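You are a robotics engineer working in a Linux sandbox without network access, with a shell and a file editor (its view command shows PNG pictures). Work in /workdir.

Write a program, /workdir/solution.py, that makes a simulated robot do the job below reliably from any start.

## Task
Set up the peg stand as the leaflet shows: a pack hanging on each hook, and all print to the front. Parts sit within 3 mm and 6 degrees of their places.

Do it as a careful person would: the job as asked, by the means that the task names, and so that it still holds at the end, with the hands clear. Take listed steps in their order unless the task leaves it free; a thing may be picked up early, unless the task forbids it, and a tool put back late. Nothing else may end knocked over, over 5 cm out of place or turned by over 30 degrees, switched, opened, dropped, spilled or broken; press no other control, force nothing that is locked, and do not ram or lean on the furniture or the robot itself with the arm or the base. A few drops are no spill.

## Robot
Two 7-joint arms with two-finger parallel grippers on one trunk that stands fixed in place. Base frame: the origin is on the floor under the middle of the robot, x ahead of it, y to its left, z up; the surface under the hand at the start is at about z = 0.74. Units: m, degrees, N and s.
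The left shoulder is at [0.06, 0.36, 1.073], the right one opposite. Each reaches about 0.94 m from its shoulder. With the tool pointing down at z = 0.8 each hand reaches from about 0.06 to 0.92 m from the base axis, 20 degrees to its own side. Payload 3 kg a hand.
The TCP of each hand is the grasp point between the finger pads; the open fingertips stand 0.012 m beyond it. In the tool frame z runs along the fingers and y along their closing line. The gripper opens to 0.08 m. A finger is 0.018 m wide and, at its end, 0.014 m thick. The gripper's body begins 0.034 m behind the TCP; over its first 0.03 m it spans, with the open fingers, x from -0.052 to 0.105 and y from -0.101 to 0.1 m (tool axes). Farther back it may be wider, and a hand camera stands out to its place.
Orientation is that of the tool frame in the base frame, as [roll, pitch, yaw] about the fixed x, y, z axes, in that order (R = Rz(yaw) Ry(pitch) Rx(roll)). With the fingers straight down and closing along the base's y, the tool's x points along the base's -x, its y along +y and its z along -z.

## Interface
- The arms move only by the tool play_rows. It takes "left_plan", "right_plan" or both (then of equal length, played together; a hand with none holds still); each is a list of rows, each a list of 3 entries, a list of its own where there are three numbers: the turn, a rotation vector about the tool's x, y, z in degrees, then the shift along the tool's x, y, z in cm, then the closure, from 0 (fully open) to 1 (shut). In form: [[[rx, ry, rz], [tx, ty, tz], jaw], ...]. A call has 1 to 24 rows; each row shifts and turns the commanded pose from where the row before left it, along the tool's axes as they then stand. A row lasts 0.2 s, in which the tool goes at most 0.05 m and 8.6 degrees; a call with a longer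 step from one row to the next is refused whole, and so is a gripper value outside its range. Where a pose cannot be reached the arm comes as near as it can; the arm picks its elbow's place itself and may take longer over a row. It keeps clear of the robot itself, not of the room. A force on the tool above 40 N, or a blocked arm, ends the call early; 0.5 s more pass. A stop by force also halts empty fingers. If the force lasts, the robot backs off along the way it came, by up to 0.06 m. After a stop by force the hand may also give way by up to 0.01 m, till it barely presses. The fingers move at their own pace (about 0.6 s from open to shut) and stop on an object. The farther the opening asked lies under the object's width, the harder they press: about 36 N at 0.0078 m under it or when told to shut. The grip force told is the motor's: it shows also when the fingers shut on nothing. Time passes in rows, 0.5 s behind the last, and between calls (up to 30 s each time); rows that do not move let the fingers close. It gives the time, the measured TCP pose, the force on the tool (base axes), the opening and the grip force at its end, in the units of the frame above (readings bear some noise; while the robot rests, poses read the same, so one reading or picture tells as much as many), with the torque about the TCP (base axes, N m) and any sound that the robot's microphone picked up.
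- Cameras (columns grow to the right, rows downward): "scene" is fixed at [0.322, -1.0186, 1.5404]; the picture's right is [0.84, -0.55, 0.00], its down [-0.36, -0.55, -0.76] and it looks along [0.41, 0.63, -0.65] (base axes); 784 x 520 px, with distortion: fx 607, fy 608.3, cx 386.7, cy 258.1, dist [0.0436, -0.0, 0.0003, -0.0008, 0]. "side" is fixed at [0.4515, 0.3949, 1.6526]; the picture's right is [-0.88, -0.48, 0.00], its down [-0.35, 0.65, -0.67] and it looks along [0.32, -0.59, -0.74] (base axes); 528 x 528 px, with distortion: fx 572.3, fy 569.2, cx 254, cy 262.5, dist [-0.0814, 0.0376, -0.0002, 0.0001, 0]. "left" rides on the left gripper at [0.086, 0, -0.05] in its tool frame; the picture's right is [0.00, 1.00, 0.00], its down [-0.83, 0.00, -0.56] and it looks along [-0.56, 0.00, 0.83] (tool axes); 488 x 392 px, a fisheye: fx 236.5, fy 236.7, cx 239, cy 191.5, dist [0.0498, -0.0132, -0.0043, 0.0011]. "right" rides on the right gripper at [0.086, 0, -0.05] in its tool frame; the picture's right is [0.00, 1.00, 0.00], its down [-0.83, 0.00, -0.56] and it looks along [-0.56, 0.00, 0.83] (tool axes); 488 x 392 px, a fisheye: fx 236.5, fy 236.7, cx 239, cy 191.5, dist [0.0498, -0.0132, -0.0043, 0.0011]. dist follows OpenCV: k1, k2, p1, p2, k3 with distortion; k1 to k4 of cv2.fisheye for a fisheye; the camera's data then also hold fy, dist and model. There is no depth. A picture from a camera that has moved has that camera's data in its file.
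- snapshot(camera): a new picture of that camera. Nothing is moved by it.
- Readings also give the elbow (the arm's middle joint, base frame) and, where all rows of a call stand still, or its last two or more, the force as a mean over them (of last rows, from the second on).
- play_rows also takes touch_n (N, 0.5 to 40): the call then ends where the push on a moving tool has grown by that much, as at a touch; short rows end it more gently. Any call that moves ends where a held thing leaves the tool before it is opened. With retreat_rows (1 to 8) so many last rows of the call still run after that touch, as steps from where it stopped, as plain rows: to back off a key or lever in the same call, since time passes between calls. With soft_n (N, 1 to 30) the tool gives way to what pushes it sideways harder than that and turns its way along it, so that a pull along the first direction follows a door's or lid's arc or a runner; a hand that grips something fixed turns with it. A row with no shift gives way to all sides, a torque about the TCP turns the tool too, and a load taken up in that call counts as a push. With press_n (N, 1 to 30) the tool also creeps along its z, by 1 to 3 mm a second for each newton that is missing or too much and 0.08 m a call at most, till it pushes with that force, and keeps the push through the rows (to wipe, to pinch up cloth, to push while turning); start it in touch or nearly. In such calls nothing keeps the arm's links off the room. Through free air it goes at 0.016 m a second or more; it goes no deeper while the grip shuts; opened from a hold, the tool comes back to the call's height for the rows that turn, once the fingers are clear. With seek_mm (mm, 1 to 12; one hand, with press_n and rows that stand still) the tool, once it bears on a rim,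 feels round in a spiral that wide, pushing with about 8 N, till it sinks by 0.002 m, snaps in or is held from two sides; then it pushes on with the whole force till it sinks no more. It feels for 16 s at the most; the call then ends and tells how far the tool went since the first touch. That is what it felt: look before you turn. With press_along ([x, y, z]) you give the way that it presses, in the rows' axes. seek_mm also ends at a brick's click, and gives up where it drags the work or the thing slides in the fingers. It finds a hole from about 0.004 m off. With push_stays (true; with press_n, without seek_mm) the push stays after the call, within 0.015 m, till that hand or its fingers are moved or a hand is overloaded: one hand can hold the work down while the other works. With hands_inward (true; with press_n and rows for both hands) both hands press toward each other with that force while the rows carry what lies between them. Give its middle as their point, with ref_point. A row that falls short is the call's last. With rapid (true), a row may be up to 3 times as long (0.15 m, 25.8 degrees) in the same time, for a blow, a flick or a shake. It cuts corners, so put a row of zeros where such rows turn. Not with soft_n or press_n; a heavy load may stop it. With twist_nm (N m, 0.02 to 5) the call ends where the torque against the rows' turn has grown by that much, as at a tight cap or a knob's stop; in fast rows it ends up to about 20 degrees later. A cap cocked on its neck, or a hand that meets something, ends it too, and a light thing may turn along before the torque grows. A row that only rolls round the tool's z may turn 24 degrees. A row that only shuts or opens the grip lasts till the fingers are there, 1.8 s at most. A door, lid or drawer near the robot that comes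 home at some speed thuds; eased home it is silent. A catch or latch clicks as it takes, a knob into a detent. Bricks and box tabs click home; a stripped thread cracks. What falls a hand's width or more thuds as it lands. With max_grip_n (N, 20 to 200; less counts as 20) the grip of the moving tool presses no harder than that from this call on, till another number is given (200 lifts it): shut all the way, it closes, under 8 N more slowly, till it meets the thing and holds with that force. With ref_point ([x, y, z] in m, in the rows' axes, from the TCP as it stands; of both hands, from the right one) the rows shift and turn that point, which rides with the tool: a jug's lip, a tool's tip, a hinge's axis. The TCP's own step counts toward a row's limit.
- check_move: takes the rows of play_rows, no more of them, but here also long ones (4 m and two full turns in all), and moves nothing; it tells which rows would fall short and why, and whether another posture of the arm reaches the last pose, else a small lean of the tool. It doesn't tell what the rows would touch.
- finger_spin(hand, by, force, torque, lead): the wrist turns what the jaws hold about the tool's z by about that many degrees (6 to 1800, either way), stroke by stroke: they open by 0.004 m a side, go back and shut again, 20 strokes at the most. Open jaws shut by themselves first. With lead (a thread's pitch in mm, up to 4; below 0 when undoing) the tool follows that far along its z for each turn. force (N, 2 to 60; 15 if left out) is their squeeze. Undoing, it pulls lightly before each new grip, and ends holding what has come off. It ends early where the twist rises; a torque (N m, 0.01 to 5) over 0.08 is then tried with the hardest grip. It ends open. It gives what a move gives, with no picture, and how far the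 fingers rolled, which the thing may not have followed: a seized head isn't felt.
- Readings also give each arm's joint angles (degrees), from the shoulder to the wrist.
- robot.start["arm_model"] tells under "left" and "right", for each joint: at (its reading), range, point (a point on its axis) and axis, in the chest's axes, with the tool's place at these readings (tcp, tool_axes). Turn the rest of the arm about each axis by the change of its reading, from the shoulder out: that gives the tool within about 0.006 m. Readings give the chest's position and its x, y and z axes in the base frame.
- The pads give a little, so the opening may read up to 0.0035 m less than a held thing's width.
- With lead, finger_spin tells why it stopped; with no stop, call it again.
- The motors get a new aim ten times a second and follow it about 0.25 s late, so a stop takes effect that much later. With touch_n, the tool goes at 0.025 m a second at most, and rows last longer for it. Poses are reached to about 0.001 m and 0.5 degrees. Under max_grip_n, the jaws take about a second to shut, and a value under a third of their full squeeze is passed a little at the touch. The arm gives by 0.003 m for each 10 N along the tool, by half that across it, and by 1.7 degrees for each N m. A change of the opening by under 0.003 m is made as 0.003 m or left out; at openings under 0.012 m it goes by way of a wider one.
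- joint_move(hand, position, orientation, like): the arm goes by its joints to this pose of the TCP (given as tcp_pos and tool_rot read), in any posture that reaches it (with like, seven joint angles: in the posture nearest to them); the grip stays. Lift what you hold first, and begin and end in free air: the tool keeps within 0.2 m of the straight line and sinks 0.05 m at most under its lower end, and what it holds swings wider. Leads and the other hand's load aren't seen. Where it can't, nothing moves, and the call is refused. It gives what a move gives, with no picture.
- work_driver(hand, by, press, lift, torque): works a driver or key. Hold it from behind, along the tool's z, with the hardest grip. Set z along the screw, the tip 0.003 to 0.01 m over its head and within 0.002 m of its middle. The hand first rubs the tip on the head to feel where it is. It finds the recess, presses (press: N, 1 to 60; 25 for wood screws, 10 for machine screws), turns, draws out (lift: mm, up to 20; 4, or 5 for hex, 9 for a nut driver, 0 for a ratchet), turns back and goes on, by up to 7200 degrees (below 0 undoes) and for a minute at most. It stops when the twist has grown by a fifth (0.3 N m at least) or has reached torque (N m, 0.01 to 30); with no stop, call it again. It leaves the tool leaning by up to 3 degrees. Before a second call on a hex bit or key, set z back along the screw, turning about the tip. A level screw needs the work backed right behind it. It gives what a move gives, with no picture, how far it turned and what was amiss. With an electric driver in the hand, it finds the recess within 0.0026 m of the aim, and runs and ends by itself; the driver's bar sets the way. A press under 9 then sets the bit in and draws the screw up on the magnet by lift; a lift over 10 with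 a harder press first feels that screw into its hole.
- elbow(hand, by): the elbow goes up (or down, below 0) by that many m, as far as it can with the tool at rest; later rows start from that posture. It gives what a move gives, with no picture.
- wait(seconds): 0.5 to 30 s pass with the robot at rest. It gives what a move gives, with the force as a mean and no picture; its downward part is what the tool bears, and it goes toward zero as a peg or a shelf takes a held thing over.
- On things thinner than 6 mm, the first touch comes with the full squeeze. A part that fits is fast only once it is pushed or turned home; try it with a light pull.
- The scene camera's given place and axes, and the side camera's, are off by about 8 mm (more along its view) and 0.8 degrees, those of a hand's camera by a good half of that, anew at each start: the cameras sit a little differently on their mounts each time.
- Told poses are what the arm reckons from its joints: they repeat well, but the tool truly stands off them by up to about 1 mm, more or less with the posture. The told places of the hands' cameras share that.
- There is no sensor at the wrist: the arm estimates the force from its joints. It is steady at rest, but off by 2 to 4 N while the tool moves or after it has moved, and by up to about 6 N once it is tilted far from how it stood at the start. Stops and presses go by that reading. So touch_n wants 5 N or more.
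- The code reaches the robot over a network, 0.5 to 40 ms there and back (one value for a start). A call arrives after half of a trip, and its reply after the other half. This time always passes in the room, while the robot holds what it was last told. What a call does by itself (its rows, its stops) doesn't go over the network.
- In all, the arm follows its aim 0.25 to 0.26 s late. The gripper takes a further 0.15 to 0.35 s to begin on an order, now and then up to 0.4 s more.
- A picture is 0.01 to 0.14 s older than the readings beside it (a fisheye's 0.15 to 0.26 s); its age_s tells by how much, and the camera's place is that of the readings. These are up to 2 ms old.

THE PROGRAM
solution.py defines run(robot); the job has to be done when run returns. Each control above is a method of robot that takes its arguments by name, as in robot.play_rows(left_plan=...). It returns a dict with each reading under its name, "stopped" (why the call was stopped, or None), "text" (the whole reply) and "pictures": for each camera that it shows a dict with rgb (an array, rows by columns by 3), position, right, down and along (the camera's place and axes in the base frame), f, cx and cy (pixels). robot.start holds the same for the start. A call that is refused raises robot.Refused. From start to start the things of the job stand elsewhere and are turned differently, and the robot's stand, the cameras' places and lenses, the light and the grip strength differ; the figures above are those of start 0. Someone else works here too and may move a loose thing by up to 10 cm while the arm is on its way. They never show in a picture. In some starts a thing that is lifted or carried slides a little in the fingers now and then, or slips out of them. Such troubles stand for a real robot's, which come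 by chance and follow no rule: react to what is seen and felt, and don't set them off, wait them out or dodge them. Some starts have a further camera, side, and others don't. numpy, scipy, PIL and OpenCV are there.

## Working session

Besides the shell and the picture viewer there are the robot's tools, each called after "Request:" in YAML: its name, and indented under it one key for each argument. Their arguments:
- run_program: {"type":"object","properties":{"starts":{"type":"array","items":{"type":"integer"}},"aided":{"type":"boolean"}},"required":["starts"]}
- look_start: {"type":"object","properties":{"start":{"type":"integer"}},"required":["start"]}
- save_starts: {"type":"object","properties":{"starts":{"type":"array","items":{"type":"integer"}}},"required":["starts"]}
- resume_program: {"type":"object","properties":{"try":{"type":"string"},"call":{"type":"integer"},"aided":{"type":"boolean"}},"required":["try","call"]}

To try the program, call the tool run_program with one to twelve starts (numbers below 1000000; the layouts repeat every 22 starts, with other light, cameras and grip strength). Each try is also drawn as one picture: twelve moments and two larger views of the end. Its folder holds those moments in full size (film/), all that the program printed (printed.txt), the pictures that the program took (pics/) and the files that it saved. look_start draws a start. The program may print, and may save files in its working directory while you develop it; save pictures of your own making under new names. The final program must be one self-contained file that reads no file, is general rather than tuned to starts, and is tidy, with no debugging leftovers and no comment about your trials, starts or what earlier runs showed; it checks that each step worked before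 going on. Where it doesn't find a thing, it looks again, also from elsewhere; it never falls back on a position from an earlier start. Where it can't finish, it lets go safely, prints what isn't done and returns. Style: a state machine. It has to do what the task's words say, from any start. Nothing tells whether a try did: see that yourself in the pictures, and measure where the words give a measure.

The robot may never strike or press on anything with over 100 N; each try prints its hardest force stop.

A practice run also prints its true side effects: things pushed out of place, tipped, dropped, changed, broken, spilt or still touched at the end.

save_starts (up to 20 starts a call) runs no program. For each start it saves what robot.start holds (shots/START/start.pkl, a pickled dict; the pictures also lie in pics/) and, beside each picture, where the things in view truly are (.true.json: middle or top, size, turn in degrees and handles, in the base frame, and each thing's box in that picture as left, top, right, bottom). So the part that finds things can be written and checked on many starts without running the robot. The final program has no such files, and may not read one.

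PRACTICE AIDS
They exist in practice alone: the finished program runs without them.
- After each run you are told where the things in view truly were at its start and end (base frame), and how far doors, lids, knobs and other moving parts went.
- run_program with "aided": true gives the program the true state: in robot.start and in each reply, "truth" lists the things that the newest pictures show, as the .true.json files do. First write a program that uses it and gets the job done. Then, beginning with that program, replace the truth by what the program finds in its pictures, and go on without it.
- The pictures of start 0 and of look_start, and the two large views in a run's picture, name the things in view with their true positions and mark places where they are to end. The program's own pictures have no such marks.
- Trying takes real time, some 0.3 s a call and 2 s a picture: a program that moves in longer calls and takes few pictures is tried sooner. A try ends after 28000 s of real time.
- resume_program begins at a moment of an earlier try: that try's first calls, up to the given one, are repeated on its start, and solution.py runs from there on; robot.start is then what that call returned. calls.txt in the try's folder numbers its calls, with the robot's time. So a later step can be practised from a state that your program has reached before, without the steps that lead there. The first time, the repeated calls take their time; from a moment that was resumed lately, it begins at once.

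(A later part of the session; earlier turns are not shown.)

```bash
cd /workdir && cat src/d_arm.py src/e_scene.py
```

```text
# ---------------------------------------------------------------- arms

class Trouble(Exception):
    """A step didn't go as planned."""


DOWN = pose(np.diag([-1.0, 1.0, -1.0]))
FULL_OPENING = 0.08


def tool(place, yaw=0, tilt=0):
    """The hand pointing down, its fingers swung by tilt towards the direction yaw."""
    return moved(about(Z, yaw) @ about(Y, -tilt) @ DOWN, np.array(place, float))


def backed(hand, distance):
    return hand @ pose(place=[0, 0, -distance])


class Kinematics:
    """The arm's joints, for telling beforehand which poses it reaches with ease."""

    def __init__(self, model, chest):
        self.zero, self.limits = np.array(model["at"]) * DEG, np.array(model["range"]) * DEG
        self.points = transform(chest, np.array(model["point"]))
        self.axes = unit(np.array(model["axis"]) @ chest[:3, :3].T)
        self.hand = chest @ pose(turn(turn_vector(np.array(model["tool_axes"]).T)), model["tcp"])
        self.shoulder = self.points[0]
        self.span = length(self.points[3] - self.shoulder) + length(self.points[5] - self.points[3])
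        self.cross = np.cross(np.eye(3), self.axes[:, None])

    def forward(self, joints):
        """The hand's poses, and a point on and the direction of each joint's axis."""
        rotation, place = np.tile(np.eye(3), (len(joints), 1, 1)), np.zeros((len(joints), 3))
        points, axes = [], []
        for angle, point, axis, cross in zip((joints - self.zero).T[..., None, None], self.points, self.axes, self.cross):
            points.append(rotation @ point + place)
            axes.append(rotation @ axis)
            rotation = rotation @ (np.eye(3) + np.sin(angle) * cross + (1 - np.cos(angle)) * cross @ cross)
            place = points[-1] - rotation @ point
        return pose(rotation, place) @ self.hand, np.stack(points, 1), np.stack(axes, 1)

    def may_reach(self, hands):
        return length(hands[..., :3, 3] - 0.207 * hands[..., :3, 2] - self.shoulder) < self.span + 0.09

    def _first_guess(self, hands):
        wrist = hands[:, :3, 3] - 0.207 * hands[:, :3, 2] - self.shoulder
        joints = np.tile(np.array([0, 15, 0, 100, 0, 65, 0]) * DEG, (len(hands), 1))
        joints[:, 0] = np.arctan2(wrist[:, 1], wrist[:, 0])
        guess, _, axes = self.forward(joints)
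        upright = turn(swing(hands[:, :3, 2], guess[:, :3, 2])) @ hands[:, :3, :3]
        joints[:, 6] = (turn_vector(upright @ np.swapaxes(guess[:, :3, :3], 1, 2)) * axes[:, 6]).sum(1)
        return joints

    def solve(self, hands, seeds=None):
        """Joint angles with the elbow up, and how awkward each pose is (infinite: out of reach)."""
        joints = self._first_guess(hands) if seeds is None else seeds.copy()
        freedom = np.array([1, 1, 0.3, 1, 1, 1, 1])
        for k in range(24):
            now, points, axes = self.forward(joints)
            error = np.hstack([hands[:, :3, 3] - now[:, :3, 3], 0.3 * turn_vector(hands @ inverse(now))])
            columns = np.concatenate([np.cross(axes, now[:, None, :3, 3] - points), 0.3 * axes], -1) * freedom[:, None]
            normal = np.swapaxes(columns, 1, 2) @ columns + np.eye(6) * (0.002 if k < 8 else 0.0001)
            step = (columns @ np.linalg.solve(normal, error[..., None]))[..., 0] * freedom
            joints += step / np.maximum(abs(step).max(1, keepdims=True) / 0.4, 1)
            joints[:, :6] = np.clip(joints[:, :6], self.limits[:6, 0], self.limits[:6, 1])
            joints[:, 3] = np.maximum(joints[:, 3], 28 * DEG)
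        if seeds is None:
            joints[:, 6] = (joints[:, 6] - self.limits[6].mean() + math.pi) % (2 * math.pi) + self.limits[6].mean() - math.pi
        spare_reach = self.span - length(points[:, 5] - self.shoulder)
        spare_turn = np.minimum(joints - self.limits[:, 0], self.limits[:, 1] - joints).min(1) / DEG
        strain = (ramp(spare_reach, 0.03, 0) + ramp(spare_turn, 25, 5) + 0.7 * ramp(joints[:, 5] / DEG, 20, 0)
                  + 0.7 * ramp(abs(joints[:, 4]) / DEG, 60, 120))
        return joints, np.where((length(error) < 1.5 * MM) & (spare_reach > 2 * MM) & (spare_turn > 5), strain, np.inf)

    def limbs(self, joints):
        """Boxes round the forearm and the wrist."""
        _, points, axes = self.forward(joints)
        wrist, across = points[:, 5], axes[:, 5]
        offset = points[:, 6] - wrist
        offset = unit(offset - (offset * axes[:, 6]).sum(1, keepdims=True) * axes[:, 6])
        frames = [pose(np.stack([way, across, np.cross(way, across)], -1), wrist + way * ahead)
                  for way, ahead in ((axes[:, 4], -0.16), (offset, 0.044))]
        return Boxes(np.stack(frames, 1), np.array([[0.21, 0.1, 0.055], [0.09, 0.06, 0.06]]))


class Arm:
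    """One arm: its readings, its moves, its camera and what it holds."""

    def __init__(self, robot, side):
        start = robot.start
        self.robot, self.side = robot, side
        self.kinematics = Kinematics(start["arm_model"][side], pose(np.array(start["chest axes"]).T, start["chest position"]))
        self.held, self.grip, self.held_width = None, None, None
        self.camera = None
        self.read(start)
        self.aim, self.closure, self.opening = self.pose, 0.0, FULL_OPENING

    def read(self, reply):
        rotation = Rotation.from_euler("xyz", reply[self.side + "_tool_rot"], degrees=True).as_matrix()
        self.pose = pose(rotation, reply[self.side + "_tcp_pos"])
        self.joints = np.array(reply[self.side + "_joint angles"]) * DEG
        self.width = reply[self.side + "_gripper_width"]
        self.force = np.array(reply[self.side + "_contact_force"])
        if self.held:
            self.held.pose = self.pose @ self.grip

    @property
    def solid(self):
        limbs = self.kinematics.limbs(self.joints[None])
        return Boxes.join([hand_boxes(self.width).at(self.pose), Boxes(limbs.poses[0], limbs.halves)])

    def hold(self, thing):
        """Note that the thing, where it is now, rides with this hand."""
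        if self.held is not thing:
            self.held_width = self.width
        self.held, self.grip = thing, inverse(self.pose) @ thing.pose

    def carrying(self, thing_poses):
        """The hand's poses that put the held thing at those poses."""
        return thing_poses @ inverse(self.grip)

    def _play(self, rows, **options):
        reply = self.robot.play_rows(**{self.side + "_plan": rows}, **options)
        self.read(reply)
        if reply["stopped"]:
            self.aim = self.pose
        if self.held and ("left the tool" in (reply["stopped"] or "") or self.width < 0.5 * self.held_width):
            thing, self.held = self.held, None
            thing.lose()
            raise Trouble(f"the {thing.name} slipped out of the fingers")
        return reply["stopped"]

    def _rows(self, hands, step, corners):
        rows, last = [], self.aim
        for hand in hands:
            rotation, offset = turn_vector(inverse(last) @ hand), hand[:3, 3] - last[:3, 3]
            count = math.ceil(max(length(offset) / step, length(rotation) / min(8 * DEG, 5 * step), 1e-6))
            for k in range(count):
                axes = last[:3, :3] @ turn(rotation * k / count)
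                rows.append([(rotation / count / DEG).tolist(), (offset @ axes / count * 100).tolist(), self.closure])
            if corners:
                rows.append([[0, 0, 0], [0, 0, 0], self.closure])
            last = hand
        return rows

    def feel(self, hands, step=0.004, touch=8):
        """Go slowly through these poses till a touch; tell whether there was one."""
        rows = self._rows(hands, step, corners=False)
        for first in range(0, len(rows), 24):
            if self._play(rows[first:first + 24], touch_n=touch):
                return True
        self.aim = hands[-1]
        return False

    def push(self, hands, step=0.01, corners=True):
        """Go through these poses, also against a light contact."""
        rows = self._rows(hands, step, corners)
        for first in range(0, len(rows), 24):
            stopped = self._play(rows[first:first + 24])
            if stopped:
                raise Trouble(f"the {self.side} arm was stopped: {stopped}")
        self.aim = hands[-1]

    def move(self, hands, step=0.01, corners=True):
        """Go through these poses in free air, and see that the last one is reached."""
        goal = hands[-1]
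        for _ in range(3):
            self.push(hands, step, corners)
            error = self.pose[:3, 3] - goal[:3, 3]
            if length(error) < 2 * MM and angle_between(self.pose, goal) < 0.8:
                self.aim = nudged(goal, 0.35 * np.r_[error, turn_vector(self.pose @ inverse(goal))], goal[:3, 3])
                return
            self.aim, hands = self.pose, [goal]
            if length(error) > 0.03 or angle_between(self.pose, goal) > 10:
                break
        if length(error) > 4 * MM or angle_between(self.pose, goal) > 2:
            raise Trouble(f"the {self.side} arm fell short of a pose")

    def jaws(self, width, **options):
        self.closure = float(np.clip(1 - width / FULL_OPENING, 0, 1))
        self._play([[[0, 0, 0], [0, 0, 0], self.closure]] * 3, **options)

    def let_go(self, width):
        self.held = None
        self.jaws(width)

    def look(self):
        picture = self.robot.snapshot(camera=self.side)["pictures"][self.side]
        self.camera = self.camera or Camera(picture, self.pose)
        return View(self.camera, picture["rgb"], self.pose, self.width)


# ---------------------------------------------------------------- the room as it is known

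STILL = spread_of(8, 1, 1, 6)
FREE = spread_of(4, 4, 5, 5)
SURE = spread_of(2, 1, 0.3, 0.7)


class Scene:
    """All things, where they are, and where they are to go."""

    def __init__(self):
        self.table = None
        self.frame, self.leaflet = Thing("frame", FRAME), Thing("leaflet", LEAFLET)
        self.header, self.holder, self.rack = Thing("header", HEADER), Thing("holder", HOLDER), Thing("rack", RACK)
        self.hooks = [Thing("hook", HOOK) for _ in range(3)]
        self.packs = [Thing(f"{colour} pack", PACKS[colour]) for colour in ("red", "blue", "yellow")]
        self.things = [self.frame, self.leaflet, self.header, self.holder, self.rack] + self.packs + self.hooks

    def known(self, *but):
        return [thing for thing in self.things if thing.pose is not None and thing not in but]

    def obstacles(self, *but):
        """The table, whatever may stand beside it, and the known things."""
        corners = self.table.layers(np.zeros(1))[0][[0, -1], [0, -1]] / MM
        (near, right, top), (far, left, _) = corners
        room = [box((near, far), (right, left), (0, top)), box((0, far), (left + 120, left + 500), (0, 2000))]
        return Boxes.join(room + [thing.solid for thing in self.known(*but)])

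    def hook_place(self, slot):
        """Slots count from the left."""
        return self.frame.pose @ shift(0, (1 - slot) * HOOK_PITCH, BAR_TOP)

    def pack_place(self, slot):
        hook = self.hook_in(slot)
        side = (inverse(self.frame.pose) @ hook.pose)[1, 3] / MM if hook else (1 - slot) * HOOK_PITCH
        return self.frame.pose @ shift(-PACK_AHEAD, side, BAR_TOP - PRONG_DROP - 0.6 - HANG_HEIGHT)

    def header_place(self):
        return self.frame.pose @ shift(0, 0, SLOT_FLOOR)

    def rack_places(self, pitches):
        seats = [self.rack.pose @ shift(0, k * RACK_PITCH, RACK_TOP) for k in pitches]
        return [seat @ about(Z, yaw) for seat in seats for yaw in (0, 180)]

    def hook_in(self, slot):
        return next((hook for hook in self.hooks if is_near(hook, self.hook_place(slot), 3, 6)), None)

    def hanging_slot(self, thing):
        """The slot on whose prong a pack is threaded, if any."""
        if thing in self.packs:
            for slot in range(3):
                x, y, z = (inverse(self.hook_place(slot)) @ thing.pose @ shift(0, 0, HOLE_MIDDLE))[:3, 3] / MM
                if -PRONG_REACH - 2 < x < 0 and abs(y) < 10 and abs(z + PRONG_DROP) < 12:
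                    return slot
        return None

    def follow(self, thing, views, spread):
        """Measure a thing that is about where it was; tell whether it is really there."""
        others = self.known(thing)
        evidence, before = Evidence(thing.shape, views, others, self.table), thing.pose
        results = []
        for start in (before, evidence.climb(before[None], spread, tries=60)[0]):
            thing.pose = start
            met = fit_edges({thing: spread}, views, others)[thing]
            results.append((met + evidence.support(thing.pose), thing.pose))
        merit, thing.pose = results[results[1][0] > results[0][0] + 0.04]
        if merit < 0.6:
            thing.pose = before
        return merit >= 0.6

    def is_missing(self, thing, views):
        """Whether the thing's place is well in sight and plainly doesn't show it."""
        (score,), (seen,) = Evidence(thing.shape, views, self.known(thing)).weigh(thing.pose[None])
        return seen > 250 and score < -0.25 * seen

    def likely_poses(self, thing):
        """Seats in which the thing may be, apart from standing or lying somewhere."""
        seats = [] if thing.last_pose is None else [thing.last_pose]
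        if thing in self.hooks and self.rack.pose is not None:
            seats += self.rack_places(np.linspace(-1.3, 1.3, 27))
        if self.frame.pose is not None:
            if thing in self.hooks:
                seats += [self.frame.pose @ shift(0, y, BAR_TOP) for y in np.arange(-119, 120, 8.5)]
            if thing in self.packs:
                seats += [self.pack_place(slot) @ shift(x, 0, 0) for slot in range(3) for x in (-15, 0, 15)]
            if thing is self.header:
                seats.append(self.header_place())
        return np.array(seats).reshape(-1, 4, 4)

    def find(self, thing, views):
        """Search the pictures for a thing in any pose; tell whether it was found."""
        shape, others = thing.shape, self.known(thing)
        evidence = Evidence(shape, views, others, self.table)
        tumbles = len(shape.rests) > 1
        heights = [0.008, 0.025, 0.045, 0.07, 0.11, 0.16] if tumbles else [0.005, shape.middle[2]]
        places = evidence.peaks(self.table.layers(np.array(heights)))
        floors = (TABLE_Z, TABLE_Z + 12 * MM) if tumbles else (TABLE_Z,)
        guesses = [resting_poses(shape, places, floors), self.likely_poses(thing)]
        if thing is self.header:
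            guesses.append(resting_poses(shape, places, [TABLE_Z + HOLDER_FLOOR * MM], np.eye(4)[None]))
        reach = shape.radius / MM / 5
        best = self._refine(thing, evidence, np.concatenate(guesses),
                            spread_of(reach, 2, 5, 8) if tumbles else spread_of(reach, 0, 0, 8))
        if tumbles and best[0] < 1.1 and len(places):
            turns = pose(Rotation.random(1200, random_state=1).as_matrix())
            anyhow = np.concatenate([moved(turns, place - transform(turns, shape.middle[None])[:, 0]) for place in places])
            best = max(best, self._refine(thing, evidence, anyhow, spread_of(reach, reach, 10, 10)),
                       key=lambda result: result[0] - 0.1 * (result is not best))
        thing.pose = best[1] if best[0] > 0.6 else None
        return thing.pose is not None

    def _refine(self, thing, evidence, guesses, spread):
        """The best fit that comes of some guesses, with its merit."""
        if not len(guesses):
            return 0, None
        views, others = [sight[0] for sight in evidence.sights], self.known(thing)
        climbed = evidence.climb(evidence.best(guesses, 8), spread, stride=2)
        scores = evidence.weigh(climbed)[0]
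        results = [(0, None)]
        for candidate, score in zip(climbed[:4], scores):
            if score > max(0.6 * scores.max(), 30):
                thing.pose = candidate
                large = thing in (self.frame, self.leaflet)
                met = fit_edges({thing: np.maximum(spread, spread_of(5, 1, 0.3, 3))}, views, others, 8 if large else 3)[thing]
                results.append(((met + evidence.support(thing.pose)) * (score / scores.max()) ** 0.5, thing.pose))
        thing.pose = None
        return max(results, key=lambda result: result[0])


def is_near(thing, place, millimetres, degrees):
    return (thing.pose is not None and length(thing.pose[:3, 3] - place[:3, 3]) < millimetres * MM
            and angle_between(thing.pose, place) < degrees)
```

```bash
cd /workdir && cat src/f_planner.py; cat tools.py t_find.py t_plan.py
```

```text
# ---------------------------------------------------------------- grasps

# pose: the hand in the thing's axes; width: of the thing there; opening: of the jaws before and after
Grasp = namedtuple("Grasp", "pose width opening cost")


def grasps_of(shape, closing, width, opening, spots, cost=0.0):
    """Grasps that close along an axis, from (TCP in mm, turn of the hand from above about that axis)."""
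    first = Z if closing is not Z else -X
    pad = np.array(list(itertools.product(np.linspace(-8, 8, 9), (-1, 1), np.linspace(-9, 11.5, 11))))
    found = []
    for (place, angle), roll in itertools.product(spots, (1, -1)):
        way = -turn(closing * angle * DEG) @ first
        hand = pose(np.column_stack([np.cross(roll * closing, way), roll * closing, way]), np.array(place) * MM)
        touching = shape.blocks.contain(transform(hand, pad * [1, width / 2 - 0.3, 1] * MM)).mean()
        if touching > 0.04 and hand_boxes((width + 3) * MM).at(hand).clearance(shape.solid)[0] > 0.3 * MM:
            found.append(Grasp(hand, width * MM, opening * MM, cost + 1.2 * ramp(touching, 0.35, 0.04)))
    return found


def leaning(x, y, z, degrees, back, axis):
    """A spot for grasps_of whose TCP lies so many mm short of the point x, y, z."""
    return np.array([x, y, z]) + back * turn(axis * degrees * DEG) @ Z, degrees


def cornered(height, degrees, axis):
    """A spot for grasps_of that puts the fingers' lowest corner at this height on the z axis."""
    corner = turn(axis * degrees * DEG) @ (FINGERTIP * Z - FINGER_HALF * np.sign(degrees) * np.cross(axis, Z))
    return height * Z + corner, degrees


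def hook_grasps():
    tilts = (0, 10, -10, 20, -20, 30, -30, 40, -40, 50, -50, 60, -60)
    return (grasps_of(HOOK, Y, 20, 36, [cornered(8.8, tilt, Y) for tilt in tilts])
            + grasps_of(HOOK, X, 6.4, 24, [cornered(5.5, tilt, X) for tilt in tilts])
            + grasps_of(HOOK, Y, 20, 36, [leaning(0, 0, z, tilt, 7, Y) for z in (-12, 10)
                                          for tilt in (60, 90, -90, 120, 150, 180)], 0.3)
            + grasps_of(HOOK, X, 14, 30, [leaning(0, 0, -6, tilt, 5, X) for tilt in (60, -60, 90, -90, 120, -120)], 0.3))


def pack_grasps(shape):
    broad = [leaning(x * np.sign(tilt), 0, z, tilt, 7, Y) for tilt in (0, 15, -15, -22, 30, -30, -38, 45, -45, 60, -60, 90, -90)
             for x, z in ((3, 74), (0, 71), (3, 60), (3, 42))]
    narrow = [leaning(0, -y * np.sign(tilt), z, tilt, 7, X) for tilt in (0, 22, -22, 45, -45, 65, -65, 90, -90)
              for y, z in ((0, 70), (10, 62), (10, 42))]
    return grasps_of(shape, Y, 46, 61, broad) + grasps_of(shape, X, 20, 40, narrow, 0.1)


def header_grasps():
    top = [((0, y, HEADER_HEIGHT - 6), tilt) for y in (0, -25, -50, -70, 126, -126) for tilt in (0, 12, -12, 22, -22, 32, -32, 42)]
    ends = [((0, side * 130, 35), -side * tilt) for side in (1, -1) for tilt in (60, 90, 120)]
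    bottom = [((0, y, 6), 180 + tilt) for y in (100, -100) for tilt in (0, 30, -30)]
    flat = [((side * 10.6, y, 35), 90 + 90 * side) for side in (1, -1) for y in (75, -75, 105, -105)]
    pinches = [grasp._replace(cost=grasp.cost + 8 * abs(grasp.pose[1, 3]))
               for grasp in grasps_of(HEADER, X, 4, 30, top) + grasps_of(HEADER, X, 4, 30, ends + bottom, 0.5)]
    slanted = [grasp._replace(pose=moved(about(Y, -slant) @ pose(grasp.pose[:3, :3]), grasp.pose[:3, 3] + Z * 0.011),
                              cost=grasp.cost + 0.3 * slant)
               for grasp in pinches for slant in (4, 10, 13, 16) if grasp.pose[2, 2] < -0.8 and abs(grasp.pose[1, 3]) > 0.11]
    return pinches + slanted + grasps_of(HEADER, Z, HEADER_HEIGHT, 80, flat)


# ---------------------------------------------------------------- planning

# way: the thing's poses from where it rests to where it is free; arms: 2 for a hand-over
Site = namedtuple("Site", "kind way cost")
Step = namedtuple("Step", "site arm grasp")

STAND_OFF = 0.06
REGRASP_COST = 3.0


def lifted(frame, *heights):
    return [frame] + [moved(frame, Z * height * MM) for height in heights]


def threading(hanging, depth=PACK_AHEAD):
    """A pack's poses from hanging that far in front of the bar, along the prong and over its tip."""
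    rise = HANG_HEIGHT - HOLE_MIDDLE
    return [hanging] + [hanging @ shift(depth - ahead, 0, rise + up)
                        for ahead, up in ((depth, 0), (max(depth, 54), 0), (PRONG_REACH, 2.9), (PRONG_REACH + 14, 2.9))]


class Planner:
    """Chooses grasps, places to change them, paths and places to look from."""

    def __init__(self, scene, arms):
        self.scene, self.arms = scene, arms
        self.grasps = {HOOK: hook_grasps(), HEADER: header_grasps()}
        self.grasps.update(dict.fromkeys(PACKS.values(), pack_grasps(PACKS["red"])))
        self.shunned = []

    def other(self, arm):
        return self.arms[1 - self.arms.index(arm)]

    # ---- sites

    def way_out(self, thing):
        slot = self.scene.hanging_slot(thing)
        if slot is None:
            return lifted(thing.pose, 36)
        depth = -(inverse(self.scene.frame.pose) @ thing.pose)[0, 3] / MM
        return [thing.pose] + threading(self.scene.pack_place(slot) @ shift(PACK_AHEAD - depth, 0, 0), depth)[1:]

    def free_spots(self, thing, count):
        """Roomy spots on the table, near the thing and the robot, and not near each other."""
        spots = self.scene.table.layers(np.zeros(1))[0, ::5, ::5].reshape(-1, 3)
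        spots = spots[self.scene.table.margin(spots) > 0.085]
        solids = Boxes.join(other.solid for other in self.scene.known(thing))
        room = length(np.maximum(abs(solids.local(spots + 0.04 * Z)) - solids.halves[:, None], 0)).min(0)
        stretch = np.min([length(spots - arm.kinematics.shoulder) for arm in self.arms], axis=0)
        cost = (3 * ramp(room, 0.13, 0.03) + 2 * ramp(stretch, 0.66, 0.85) + 1.5 * length(spots - thing.middle)
                + ramp(self.scene.table.margin(spots), 0.14, 0.085) / 2)
        chosen = []
        for k in np.argsort(cost):
            if len(chosen) < count and all(length(spots[k] - spot) > 0.1 for spot, _ in chosen):
                chosen.append((spots[k], cost[k]))
        return chosen

    def set_downs(self, thing, rests, count=3):
        scene, sites = self.scene, []
        for spot, cost in self.free_spots(thing, count):
            sites += [Site("table", lifted(place, 36), cost / 2)
                      for place in resting_poses(thing.shape, [spot], rests=rests, step=30)]
        if thing in scene.hooks and scene.rack.pose is not None:
            sites += [Site("rack", lifted(place, 36), 0.5) for place in scene.rack_places((-1, 0, 1))]
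        solids = Boxes.join(other.solid for other in scene.known(thing) if other is not scene.rack)
        return [site for site in sites if thing.shape.solid.at(site.way[0]).clearance(solids)[0] > 0.015]

    def hand_overs(self, thing, upright):
        """Poses in the air over the table's near edge, between the arms."""
        near = self.scene.table.layers(np.zeros(1))[0, 0, 0, 0]
        turns = about(Z, [0]) if upright else np.array([
            about(Z, yaw) @ about(Y, pitch) @ about(X, roll)
            for yaw in (0, 90, 180, 270) for pitch, roll in [(p, 0) for p in range(0, 360, 45)] + [(0, r) for r in (45, 90, -45, -90)]])
        places = [(near + x, y, TABLE_Z + z) for x, y, z in ((0.12, 0.03, 0.12), (0.12, 0.1, 0.2), (0.1, 0.0, 0.3))]
        poses = np.concatenate([moved(turns, place - transform(turns, thing.shape.middle[None])[:, 0]) for place in places])
        roomy = thing.shape.solid.at(poses).clearance(self.scene.obstacles(thing)) > 0.025
        return [Site("hand-over", [frame], 3 * (frame[2, 3] - TABLE_Z) + 0.5 * (1 - frame[2, 2])) for frame in poses[roomy]]

    # ---- costs

    def costs(self, arm, sites, grasps, obstacles):
        """For each site and grasp what speaks against it; infinite where it can't be done."""
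        grips = np.array([grasp.pose for grasp in grasps])
        ways = np.array([[site.way[0], site.way[len(site.way) // 2], site.way[-1]] for site in sites])
        hands = (ways[:, None] @ grips[None, :, None]).reshape(-1, 3, 4, 4)
        hands = np.concatenate([hands, backed(hands[:, :1], STAND_OFF / 2), backed(hands[:, :1], STAND_OFF)], 1)
        which = np.tile(np.arange(len(grasps)), len(sites))
        tilt = np.arccos(np.clip(-hands[:, 0, 2, 2], -1, 1)) / DEG
        sight = unit(-np.array([0.086, 0, -0.05])) @ hands[:, 0, 2, :3].T
        cost = np.where(arm.kinematics.may_reach(hands).all(1) & (tilt < 66), 0.3 * (tilt / 45) ** 2 + 0.6 * (1 + sight), np.inf)
        for opening in {grasp.opening for grasp in grasps}:
            boxes = hand_boxes(opening)
            for part, wanted, weight in ((slice(0, 6), 0.006, 0.4), (slice(6, None), 0.02, 1.2)):
                live = np.nonzero(np.isfinite(cost) & (np.array([grasp.opening for grasp in grasps])[which] == opening))[0]
                gap = Boxes(boxes.poses[part], boxes.halves[part]).at(hands[live].reshape(-1, 4, 4)).clearance(obstacles, wanted)
                gap = gap.reshape(-1, 5).min(1)
                cost[live] += np.where(gap > 0.5 * MM, weight * ramp(gap, wanted, 0) ** 2, np.inf)
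        for k in (0, 2, 4):
            live = np.nonzero(np.isfinite(cost))[0]
            if len(live):
                joints, strain = arm.kinematics.solve(hands[live, k])
                cost[live] += strain * (1 if k == 0 else 0.25)
                cost[live[arm.kinematics.limbs(joints).clearance(obstacles) < 0.005]] = np.inf
        for shy_arm, hand in self.shunned:
            if shy_arm is arm:
                cost += 4 * ((length(hands[:, 0, :3, 3] - hand[:3, 3]) < 0.02) & (angle_between(hands[:, 0], hand) < 18))
        return cost.reshape(len(sites), -1) + np.array([site.cost for site in sites])[:, None]

    @staticmethod
    def hands_clash(grasp, grasps):
        """Which grasps of the second hand would come too near a first hand with this grasp."""
        first = Boxes.join(hand_boxes(grasp.opening).at(backed(grasp.pose, back)) for back in (0, 0.03))
        poses = np.array([hand_boxes(other.opening).at(backed(other.pose, back)).poses for other in grasps for back in (0, 0.03)])
        gap = Boxes(poses, hand_boxes(0).halves).clearance(first).reshape(-1, 2).min(1)
        return np.where(gap > 0.005, ramp(gap, 0.03, 0), np.inf)

    # ---- the order of grasps

    def route(self, thing, goals):
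        """The cheapest steps that bring a thing to one of the goals; each names the grasp taken there."""
        holder = next((arm for arm in self.arms if arm.held is thing), None)
        grasps = list(self.grasps[thing.shape])
        obstacles = self.scene.obstacles(thing)
        if holder:
            grasps.append(Grasp(inverse(holder.grip), holder.held_width, holder.opening, 0.0))
        own = np.array([grasp.cost for grasp in grasps])
        fit = np.array([0.0 if self.suits_goal(thing, grasp) else np.inf for grasp in grasps])
        finish = {arm: self.costs(arm, goals, grasps, obstacles) + fit for arm in self.arms}
        if holder:
            own[-1] = np.inf
            reached = {(holder, len(grasps) - 1): (0.0, [])}
        else:
            origin = Site("origin", self.way_out(thing), 0.0)
            reached = {(arm, g): (cost + own[g], [Step(origin, arm, grasps[g])])
                       for arm in self.arms for g, cost in enumerate(self.costs(arm, [origin], grasps, obstacles)[0])
                       if np.isfinite(cost)}
        stops, best = [], (np.inf, None)
        for depth in range(4):
            for (arm, g), (cost, steps) in reached.items():
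                goal = finish[arm][:, g].argmin()
                if cost + finish[arm][goal, g] < best[0]:
                    best = cost + finish[arm][goal, g], steps + [Step(goals[goal], arm, None)]
            if not reached or best[0] < min(cost for cost, _ in reached.values()) + REGRASP_COST + 2:
                break
            if depth < 2:
                sites = self.stops(thing, plain=depth == 0)
                if sites:
                    costs = {arm: self.costs(arm, sites, grasps, obstacles) for arm in self.arms}
                    stops += [(site, {arm: costs[arm][s] for arm in self.arms}) for s, site in enumerate(sites)]
            reached = self.extend(reached, stops, grasps, own)
        return best[1]

    def suits_goal(self, thing, grasp):
        """The header is only put in from a grip at its middle, which keeps it level."""
        return thing is not self.scene.header or abs(grasp.pose[1, 3]) < 0.08 and abs(grasp.pose[0, 1]) > 0.99

    def stops(self, thing, plain):
        """Where the grasp can be changed: the plain ways, or the further ones."""
        if thing in self.scene.packs:
            return self.set_downs(thing, thing.shape.rests[:1]) if plain else self.set_downs(thing, thing.shape.rests[1:], 1)
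        if thing is self.scene.header:
            upright = abs(thing.pose[2, 2]) > 0.9
            return self.hand_overs(thing, upright) if plain or upright else []
        return self.set_downs(thing, thing.shape.rests[2:], 1) if plain else self.hand_overs(thing, False)

    def extend(self, reached, stops, grasps, own):
        """All grasps that can be had by one more change, each with its cheapest steps."""
        further, clashes = {}, {}
        for site, costs in stops:
            arrivals = sorted(((cost + costs[arm][g], arm.side, g, arm, steps) for (arm, g), (cost, steps) in reached.items()
                               if np.isfinite(costs[arm][g])), key=lambda arrival: arrival[:3])
            for cost, _, g, arm, steps in arrivals[:12 if site.kind == "hand-over" else 1]:
                options = {taker: costs[taker] + own + cost + REGRASP_COST for taker in self.arms}
                if site.kind == "hand-over":
                    if g not in clashes:
                        clashes[g] = self.hands_clash(grasps[g], grasps)
                    options = {self.other(arm): options[self.other(arm)] + clashes[g]}
                for taker, totals in options.items():
                    for h in np.nonzero(np.isfinite(totals))[0]:
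                        if totals[h] < further.get((taker, h), (np.inf,))[0]:
                            further[taker, h] = totals[h], steps + [Step(site, taker, grasps[h])]
        return further

    # ---- paths

    def moving_parts(self, arm):
        parts = [hand_boxes(arm.width)]
        return Boxes.join(parts + ([arm.held.shape.solid.at(arm.grip)] if arm.held else []))

    def surroundings(self, arm):
        return Boxes.join([self.scene.obstacles(arm.held), self.other(arm).solid])

    @staticmethod
    def corner_sets(start, goal, shoulder):
        """Lists of corners between two places: short and low ones first, then random ones."""
        sets = [[]]
        for rise, style in itertools.product((0, 0.03, 0.07, 0.12, 0.18, 0.25), range(5)):
            a, b = (np.r_[end[:2], max(start[2], goal[2]) + rise] for end in (start, goal))
            inward = [end + unit((shoulder - end) * [1, 1, 0]) * 0.06 * (style - 2) for end in (a, b)]
            sets.append([[a, b], [a, np.r_[a[0], b[1:]], b], [a, np.r_[b[0], a[1:]], b], inward, inward][style])
        sets.sort(key=lambda corners: length(np.diff([start] + corners + [goal], axis=0)).sum())
        random = np.random.default_rng(0)
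        return sets + [[end + random.normal(size=3) * [0.07, 0.1, 0.07] + [-0.05, 0, 0.1] for end in (start, goal)]
                       for _ in range(120)]

    def path(self, arm, goal):
        """Hand poses, close together, that lead to the goal clear of everything; None if there are none."""
        kinematics, start = arm.kinematics, arm.pose
        (end_joints,), _ = kinematics.solve(goal[None])
        parts, obstacles = self.moving_parts(arm), self.surroundings(arm)
        ends = parts.at(np.array([start, goal])).clearance(obstacles) - 2 * MM
        ends_turn = turn_vector(np.array([start, goal]) @ inverse(kinematics.forward(np.array([arm.joints, end_joints]))[0]))
        turning = max(angle_between(start, goal) * DEG, abs(end_joints - arm.joints)[6]) * 0.12
        for corners in self.corner_sets(start[:3, 3], goal[:3, 3], kinematics.shoulder):
            places = np.array([start[:3, 3]] + corners + [goal[:3, 3]])
            legs = length(np.diff(places, axis=0)) + 1e-6
            shares = legs * ([0] + [1] * (len(legs) - 2) + [0] if corners else [1])
            shares /= shares.sum()
            counts = np.ceil(np.maximum(legs, shares * turning) / 0.015).astype(int) * ((legs > MM) | (shares > 0))
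            along = np.concatenate([k + np.arange(1, n + 1) / n for k, n in enumerate(counts) if n])
            points = np.column_stack([np.interp(along, range(len(places)), column) for column in places.T])
            share = np.interp(along, range(len(places)), np.r_[0, np.cumsum(shares)])[:, None]
            seeds = arm.joints + share * (end_joints - arm.joints)
            hands = pose(turn(ends_turn[0] + share * (ends_turn[1] - ends_turn[0]))
                         @ kinematics.forward(seeds)[0][:, :3, :3], points)
            gone = np.interp(along, range(len(places)), np.r_[0, np.cumsum(np.maximum(legs, shares * turning))])
            need = np.minimum(0.018, np.minimum(ends[0] + 0.15 * gone, ends[1] + 0.15 * (gone[-1] - gone)))
            if (parts.at(hands).clearance(obstacles) < need).any() or not self.stays_over_table(arm, hands):
                continue
            joints, strain = kinematics.solve(hands, seeds)
            loose = np.minimum(gone, gone[-1] - gone) < 0.03
            if (np.isfinite(strain) | loose).all() and (
                    (kinematics.limbs(joints).clearance(self.scene.obstacles(arm.held)) > 0) | loose).all():
                stops = (along % 1 == 0) | (np.arange(len(along)) % 2 == 1)
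                return list(hands[stops])
        return None

    def stays_over_table(self, arm, hands):
        if not arm.held:
            return True
        margins = self.scene.table.margin(transform(hands @ arm.grip, arm.held.shape.middle[None])[:, 0])
        return margins.min() >= min(0.08, margins[0] - 0.01, margins[-1] - 0.01)

    # ---- places to look from

    def viewpoints(self, arm, points, distance, preference):
        """Hand poses that see these points, best first; preference costs the directions towards the camera."""
        middle = points.mean(0)
        turns = np.array([tool((0, 0, 0), yaw, tilt) for yaw in range(0, 360, 20) for tilt in (-30, -10, 10, 28)])
        cameras = turns @ arm.camera.mount
        hands = np.concatenate([moved(turns, middle - cameras[:, :3, 2] * distance * scale - cameras[:, :3, 3])
                                for scale in (1, 1.35)])
        eyes = (hands @ arm.camera.mount)[:, :3, 3]
        obstacles = self.surroundings(arm)
        cost = arm.kinematics.solve(hands)[1] + preference(unit(eyes - middle)) + length(eyes - middle) / distance
        cost += 0.8 * length(hands[:, :3, 3] - arm.pose[:3, 3]) + angle_between(hands, arm.pose) / 400
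        cost[self.moving_parts(arm).at(hands).clearance(obstacles) < 0.035] = np.inf
        for k in np.nonzero(np.isfinite(cost))[0]:
            cost[k] += 3 * (obstacles.entry(eyes[k], points - eyes[k]) < 0.85).mean()
        return [hands[k] for k in np.argsort(cost)[:6] if np.isfinite(cost[k])]
import pickle, json, numpy as np, cv2, glob, os
def start(n): return pickle.load(open(f'/workdir/shots/{n}/start.pkl','rb'))
def truth(n):
    th={}
    out=[]
    for f in sorted(glob.glob(f'/workdir/shots/{n}/pics/*.true.json')):
        for t in json.load(open(f))['things']:
            k=(t['name'],tuple(t['centre']))
            if k not in th: th[k]=t
    return sorted(th.values(),key=lambda t:(t['name'],t['centre'][1]))
def save(name,rgb): cv2.imwrite(f'/workdir/tmp/{name}.png',np.ascontiguousarray(rgb[...,::-1]) if rgb.ndim==3 else rgb)
def grid(ims,cols):
    h=max(i.shape[0] for i in ims); w=max(i.shape[1] for i in ims)
    rows=(len(ims)+cols-1)//cols
    o=np.zeros((rows*h,cols*w,3),np.uint8)
    for k,i in enumerate(ims):
        if i.ndim==2: i=np.dstack([i]*3)
        o[k//cols*h:k//cols*h+i.shape[0],k%cols*w:k%cols*w+i.shape[1]]=i
    return o
import sys; sys.path.insert(0,'/workdir/src')
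from x_base import Cam, rv, Rz, Ry, Rx, tool
def shot(run,name,st='*'): return pickle.load(open(sorted(glob.glob(f'/workdir/runs/{run:03d}_start{st}/'))[0]+name+'.pkl','rb'))
def virt(c,target,span,size=600,up=(0,0,1)):
    """pinhole view from camera c towards target covering span metres at the target"""
    d=np.array(target)-c.p; D=np.linalg.norm(d); z=d/D
    x=np.cross(z,up); x/=np.linalg.norm(x); y=np.cross(z,x)
    f=size*D/span
    v=Cam(dict(position=c.p,right=x,down=y,along=z,f=f,cx=size/2-.5,cy=size/2-.5))
    uu,vv=np.meshgrid(np.arange(size),np.arange(size))
    m=c.proj(c.p+v.ray(np.dstack([uu,vv]))).astype(np.float32)
    v.rgb=cv2.remap(c.rgb,m[...,0],m[...,1],cv2.INTER_CUBIC)
    return v
def gam(im,g=0.7): return (255*(im/255.)**g).astype(np.uint8)
def draw_boxes(im,v,B,col=(0,255,0)):
    import itertools
    for T,h in zip(*B):
        for a in range(3):
            for u,w in itertools.product((-1,1),repeat=2):
                p=np.zeros((8,3)); p[:,a]=np.linspace(-1,1,8); p[:,(a+1)%3]=u; p[:,(a+2)%3]=w
                P=(p*h)@T[:3,:3].T+T[:3,3]
                if not v.fish and ((P-v.p)@v.R[:,2]).min()<0.01: continue
                cv2.polylines(im,[(np.clip(v.proj(P),-3000,3000)*16).astype(np.int32)],False,col,1,cv2.LINE_AA,4)
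    return im
PACKCOL={'pack of hair pins':'red','pack of hair ties':'blue','pack of hair clips':'yellow'}
def true_things(tr):
    import sol as S
    out=[]
    for t in tr:
        n=t['name']; T=S.moved(S.about(S.Z,t['yaw']+90),np.array(t['centre']))
        if n=='peg stand frame': out.append(('frame',S.FRAME,T@S.shift(40,0,-108)))
        elif n=='display hook': out.append(('hook',S.HOOK,T@S.shift(30,0,5)))
        elif n=='header board': out+= [('header',S.HEADER,T@S.shift(0,0,-35))]
        elif n=='leaflet': out.append(('leaflet',S.LEAFLET,T@S.shift(-96.5,0,-133)))
        elif n in PACKCOL: out.append((PACKCOL[n],S.PACKS[PACKCOL[n]],T@S.shift(0,0,-53)))
    return out
def all_truth(run,st,names):
    th={}
    for v in names:
        for t in shot(run,v,st)['truth']: th[(t['name'],tuple(t['centre']))]=t
    return list(th.values())
def mkview(s,cam):
    import sol as S
    return S.View(cam,s['pic']['rgb'],S.pose(s['R'],s['p']),s['w'])
def vcam(view):
    c=view.camera; F=view.frame
    return Cam(dict(rgb=view.image.clip(0,255).astype(np.uint8),position=F[:3,3],right=F[:3,0],down=F[:3,1],along=F[:3,2],f=c.focal[0],fy=c.focal[1],cx=c.centre[0],cy=c.centre[1],dist=c.bend,model='fisheye'))
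def show(view,things,target=None,span=.2,size=400,g=.7):
    c=vcam(view); v=c if target is None else virt(c,target,span,size); im=gam(v.rgb,g).copy()
    for t in things:
        if t.pose is not None: draw_boxes(im,v,t.solid)
    return im
def perr(T,U):
    import sol as S
    return np.r_[(T[:3,3]-U[:3,3])*1e3,np.degrees(S.turn_vector(T@S.inverse(U)))].round(1)
np.set_printoptions(precision=2,suppress=True,linewidth=200)
from tools import *
import sol as S, time, sys
V='v0 v1 v2 v3 v4'.split()
def locate(th,views,others,table,heights):
    ev=S.Evidence(th.shape,views,others,table)
    seeds=ev.peaks(table.layers(np.array(heights)*1e-3))
    c=ev.best(S.resting_poses(th.shape,seeds),8)
    r=th.shape.radius*1e3
    c=ev.climb(c,S.spread_of(r/5,0,0,8),stride=2)
    th.pose=c[0]; return ev,c
ims=[]
for n in map(int,sys.argv[1:]):
    t0=time.time(); ss=[shot(8,v,n) for v in V]; s=ss[2]
    cam=S.Camera(s['pic'],S.pose(s['R'],s['p'])); views=[mkview(s,cam) for s in ss]
    tt={k:T for k,_,T in true_things(all_truth(8,n,V+['l0','l1','l2']))}
    tt['rack']=tt['header']@S.shift(-135,-30,-6); tt['holder']=tt['header']@S.shift(0,0,-6)
    table=S.Table(views); known=[]; g=table.layers(np.zeros(1))[0]; print(n,cam.wood,g[0,0,:2],g[-1,-1,:2],round(time.time()-t0,1))
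    for name,sh,h in [('frame',S.FRAME,[12]),('leaflet',S.LEAFLET,[130]),('header',S.HEADER,[40]),('rack',S.RACK,[5,25]),('red',S.PACKS['red'],[10,45]),('blue',S.PACKS['blue'],[10,45]),('yellow',S.PACKS['yellow'],[10,45])]:
        t0=time.time(); th=S.Thing(name,sh); ev,c=locate(th,views,known,table,h); e0=perr(th.pose,tt[name]) if name in tt else None
        met=S.fit_edges({th:S.spread_of(10,1 if name!='header' else 5,.3,5)},views,known,8 if name in('frame','leaflet') else 3,calibrate=name=='frame')[th]
        print('  ',name,e0,perr(th.pose,tt[name]) if name in tt else None,'sup %.2f met %.2f'%(ev.support(th.pose),met),ev.weigh(c[:3])[0].round(),round(time.time()-t0,1))
        if name=='frame': print('   mount',cam.mount_error[:3]*1e3,np.degrees(cam.mount_error[3:]),'views',np.array([S.length(v.error[:3]) for v in views])*1e3)
        known.append(th)
    ims+=[show(views[k],known) for k in (0,2,4)]
save('a',grid(ims,3))
from tools import *
import sol as S, time, sys
class R: pass
def setup(n):
    r=R(); r.start=start(0); arms=[S.Arm(r,'left'),S.Arm(r,'right')]
    sc=S.Scene(); s=shot(8,'v2',22); cam=S.Camera(s['pic'],S.pose(s['R'],s['p']))
    for a in arms: a.camera=cam
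    sc.table=S.Table([mkview(shot(8,v,22),cam) for v in 'v0 v1 v2 v3 v4'.split()]); hk=0
    for k,sh,T in true_things(truth(n)):
        if k=='hook': sc.hooks[hk].pose=T; hk+=1
        else: [t for t in sc.things if t.shape is sh][0].pose=T
    H=sc.header.pose; sc.holder.pose=H@S.shift(0,0,-6); sc.rack.pose=H@S.shift(-135,-30,-6)
    sc.table.grid[...,1]+=H[1,3]-0.03
    return sc,arms
def gdesc(g):
    T=g.pose; return '%s(%s) from %s cam%s'%('xyz'[abs(T[:3,1]).argmax()],(T[:3,3]*1e3).round().astype(int),(-T[:3,2]).round(2),(T[:3,0]).round(1))
def desc(r):
    if r is None: return 'NONE'
    return ' | '.join(f"{s.site.kind}{s.site.way[0][:3,3].round(2) if s.site.kind!='origin' else ''} {s.arm.side[0]} "+(gdesc(s.grasp) if s.grasp else '') for s in r)
if __name__=='__main__':
  for n in map(int,sys.argv[1:]):
    sc,arms=setup(n); t=time.time(); P=S.Planner(sc,arms); print(n,[len(v) for v in P.grasps.values()],round(time.time()-t,1))
    free=[2,1,0]
    for h in sc.hooks:
        t=time.time(); r=P.route(h,[S.Site('hook',S.lifted(sc.hook_place(free[0]),36),0)]); print(' hook',round(time.time()-t,1),desc(r)); h.pose=sc.hook_place(free.pop(0))
    for k,p in enumerate(sc.packs):
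        t=time.time(); r=P.route(p,[S.Site('pack',S.threading(sc.pack_place(k)),0)]); print(' pack',round(time.time()-t,1),desc(r)); p.pose=sc.pack_place(k)
    t=time.time(); r=P.route(sc.header,[S.Site('header',S.lifted(sc.header_place(),22),0)]); print(' head',round(time.time()-t,1),desc(r))
```

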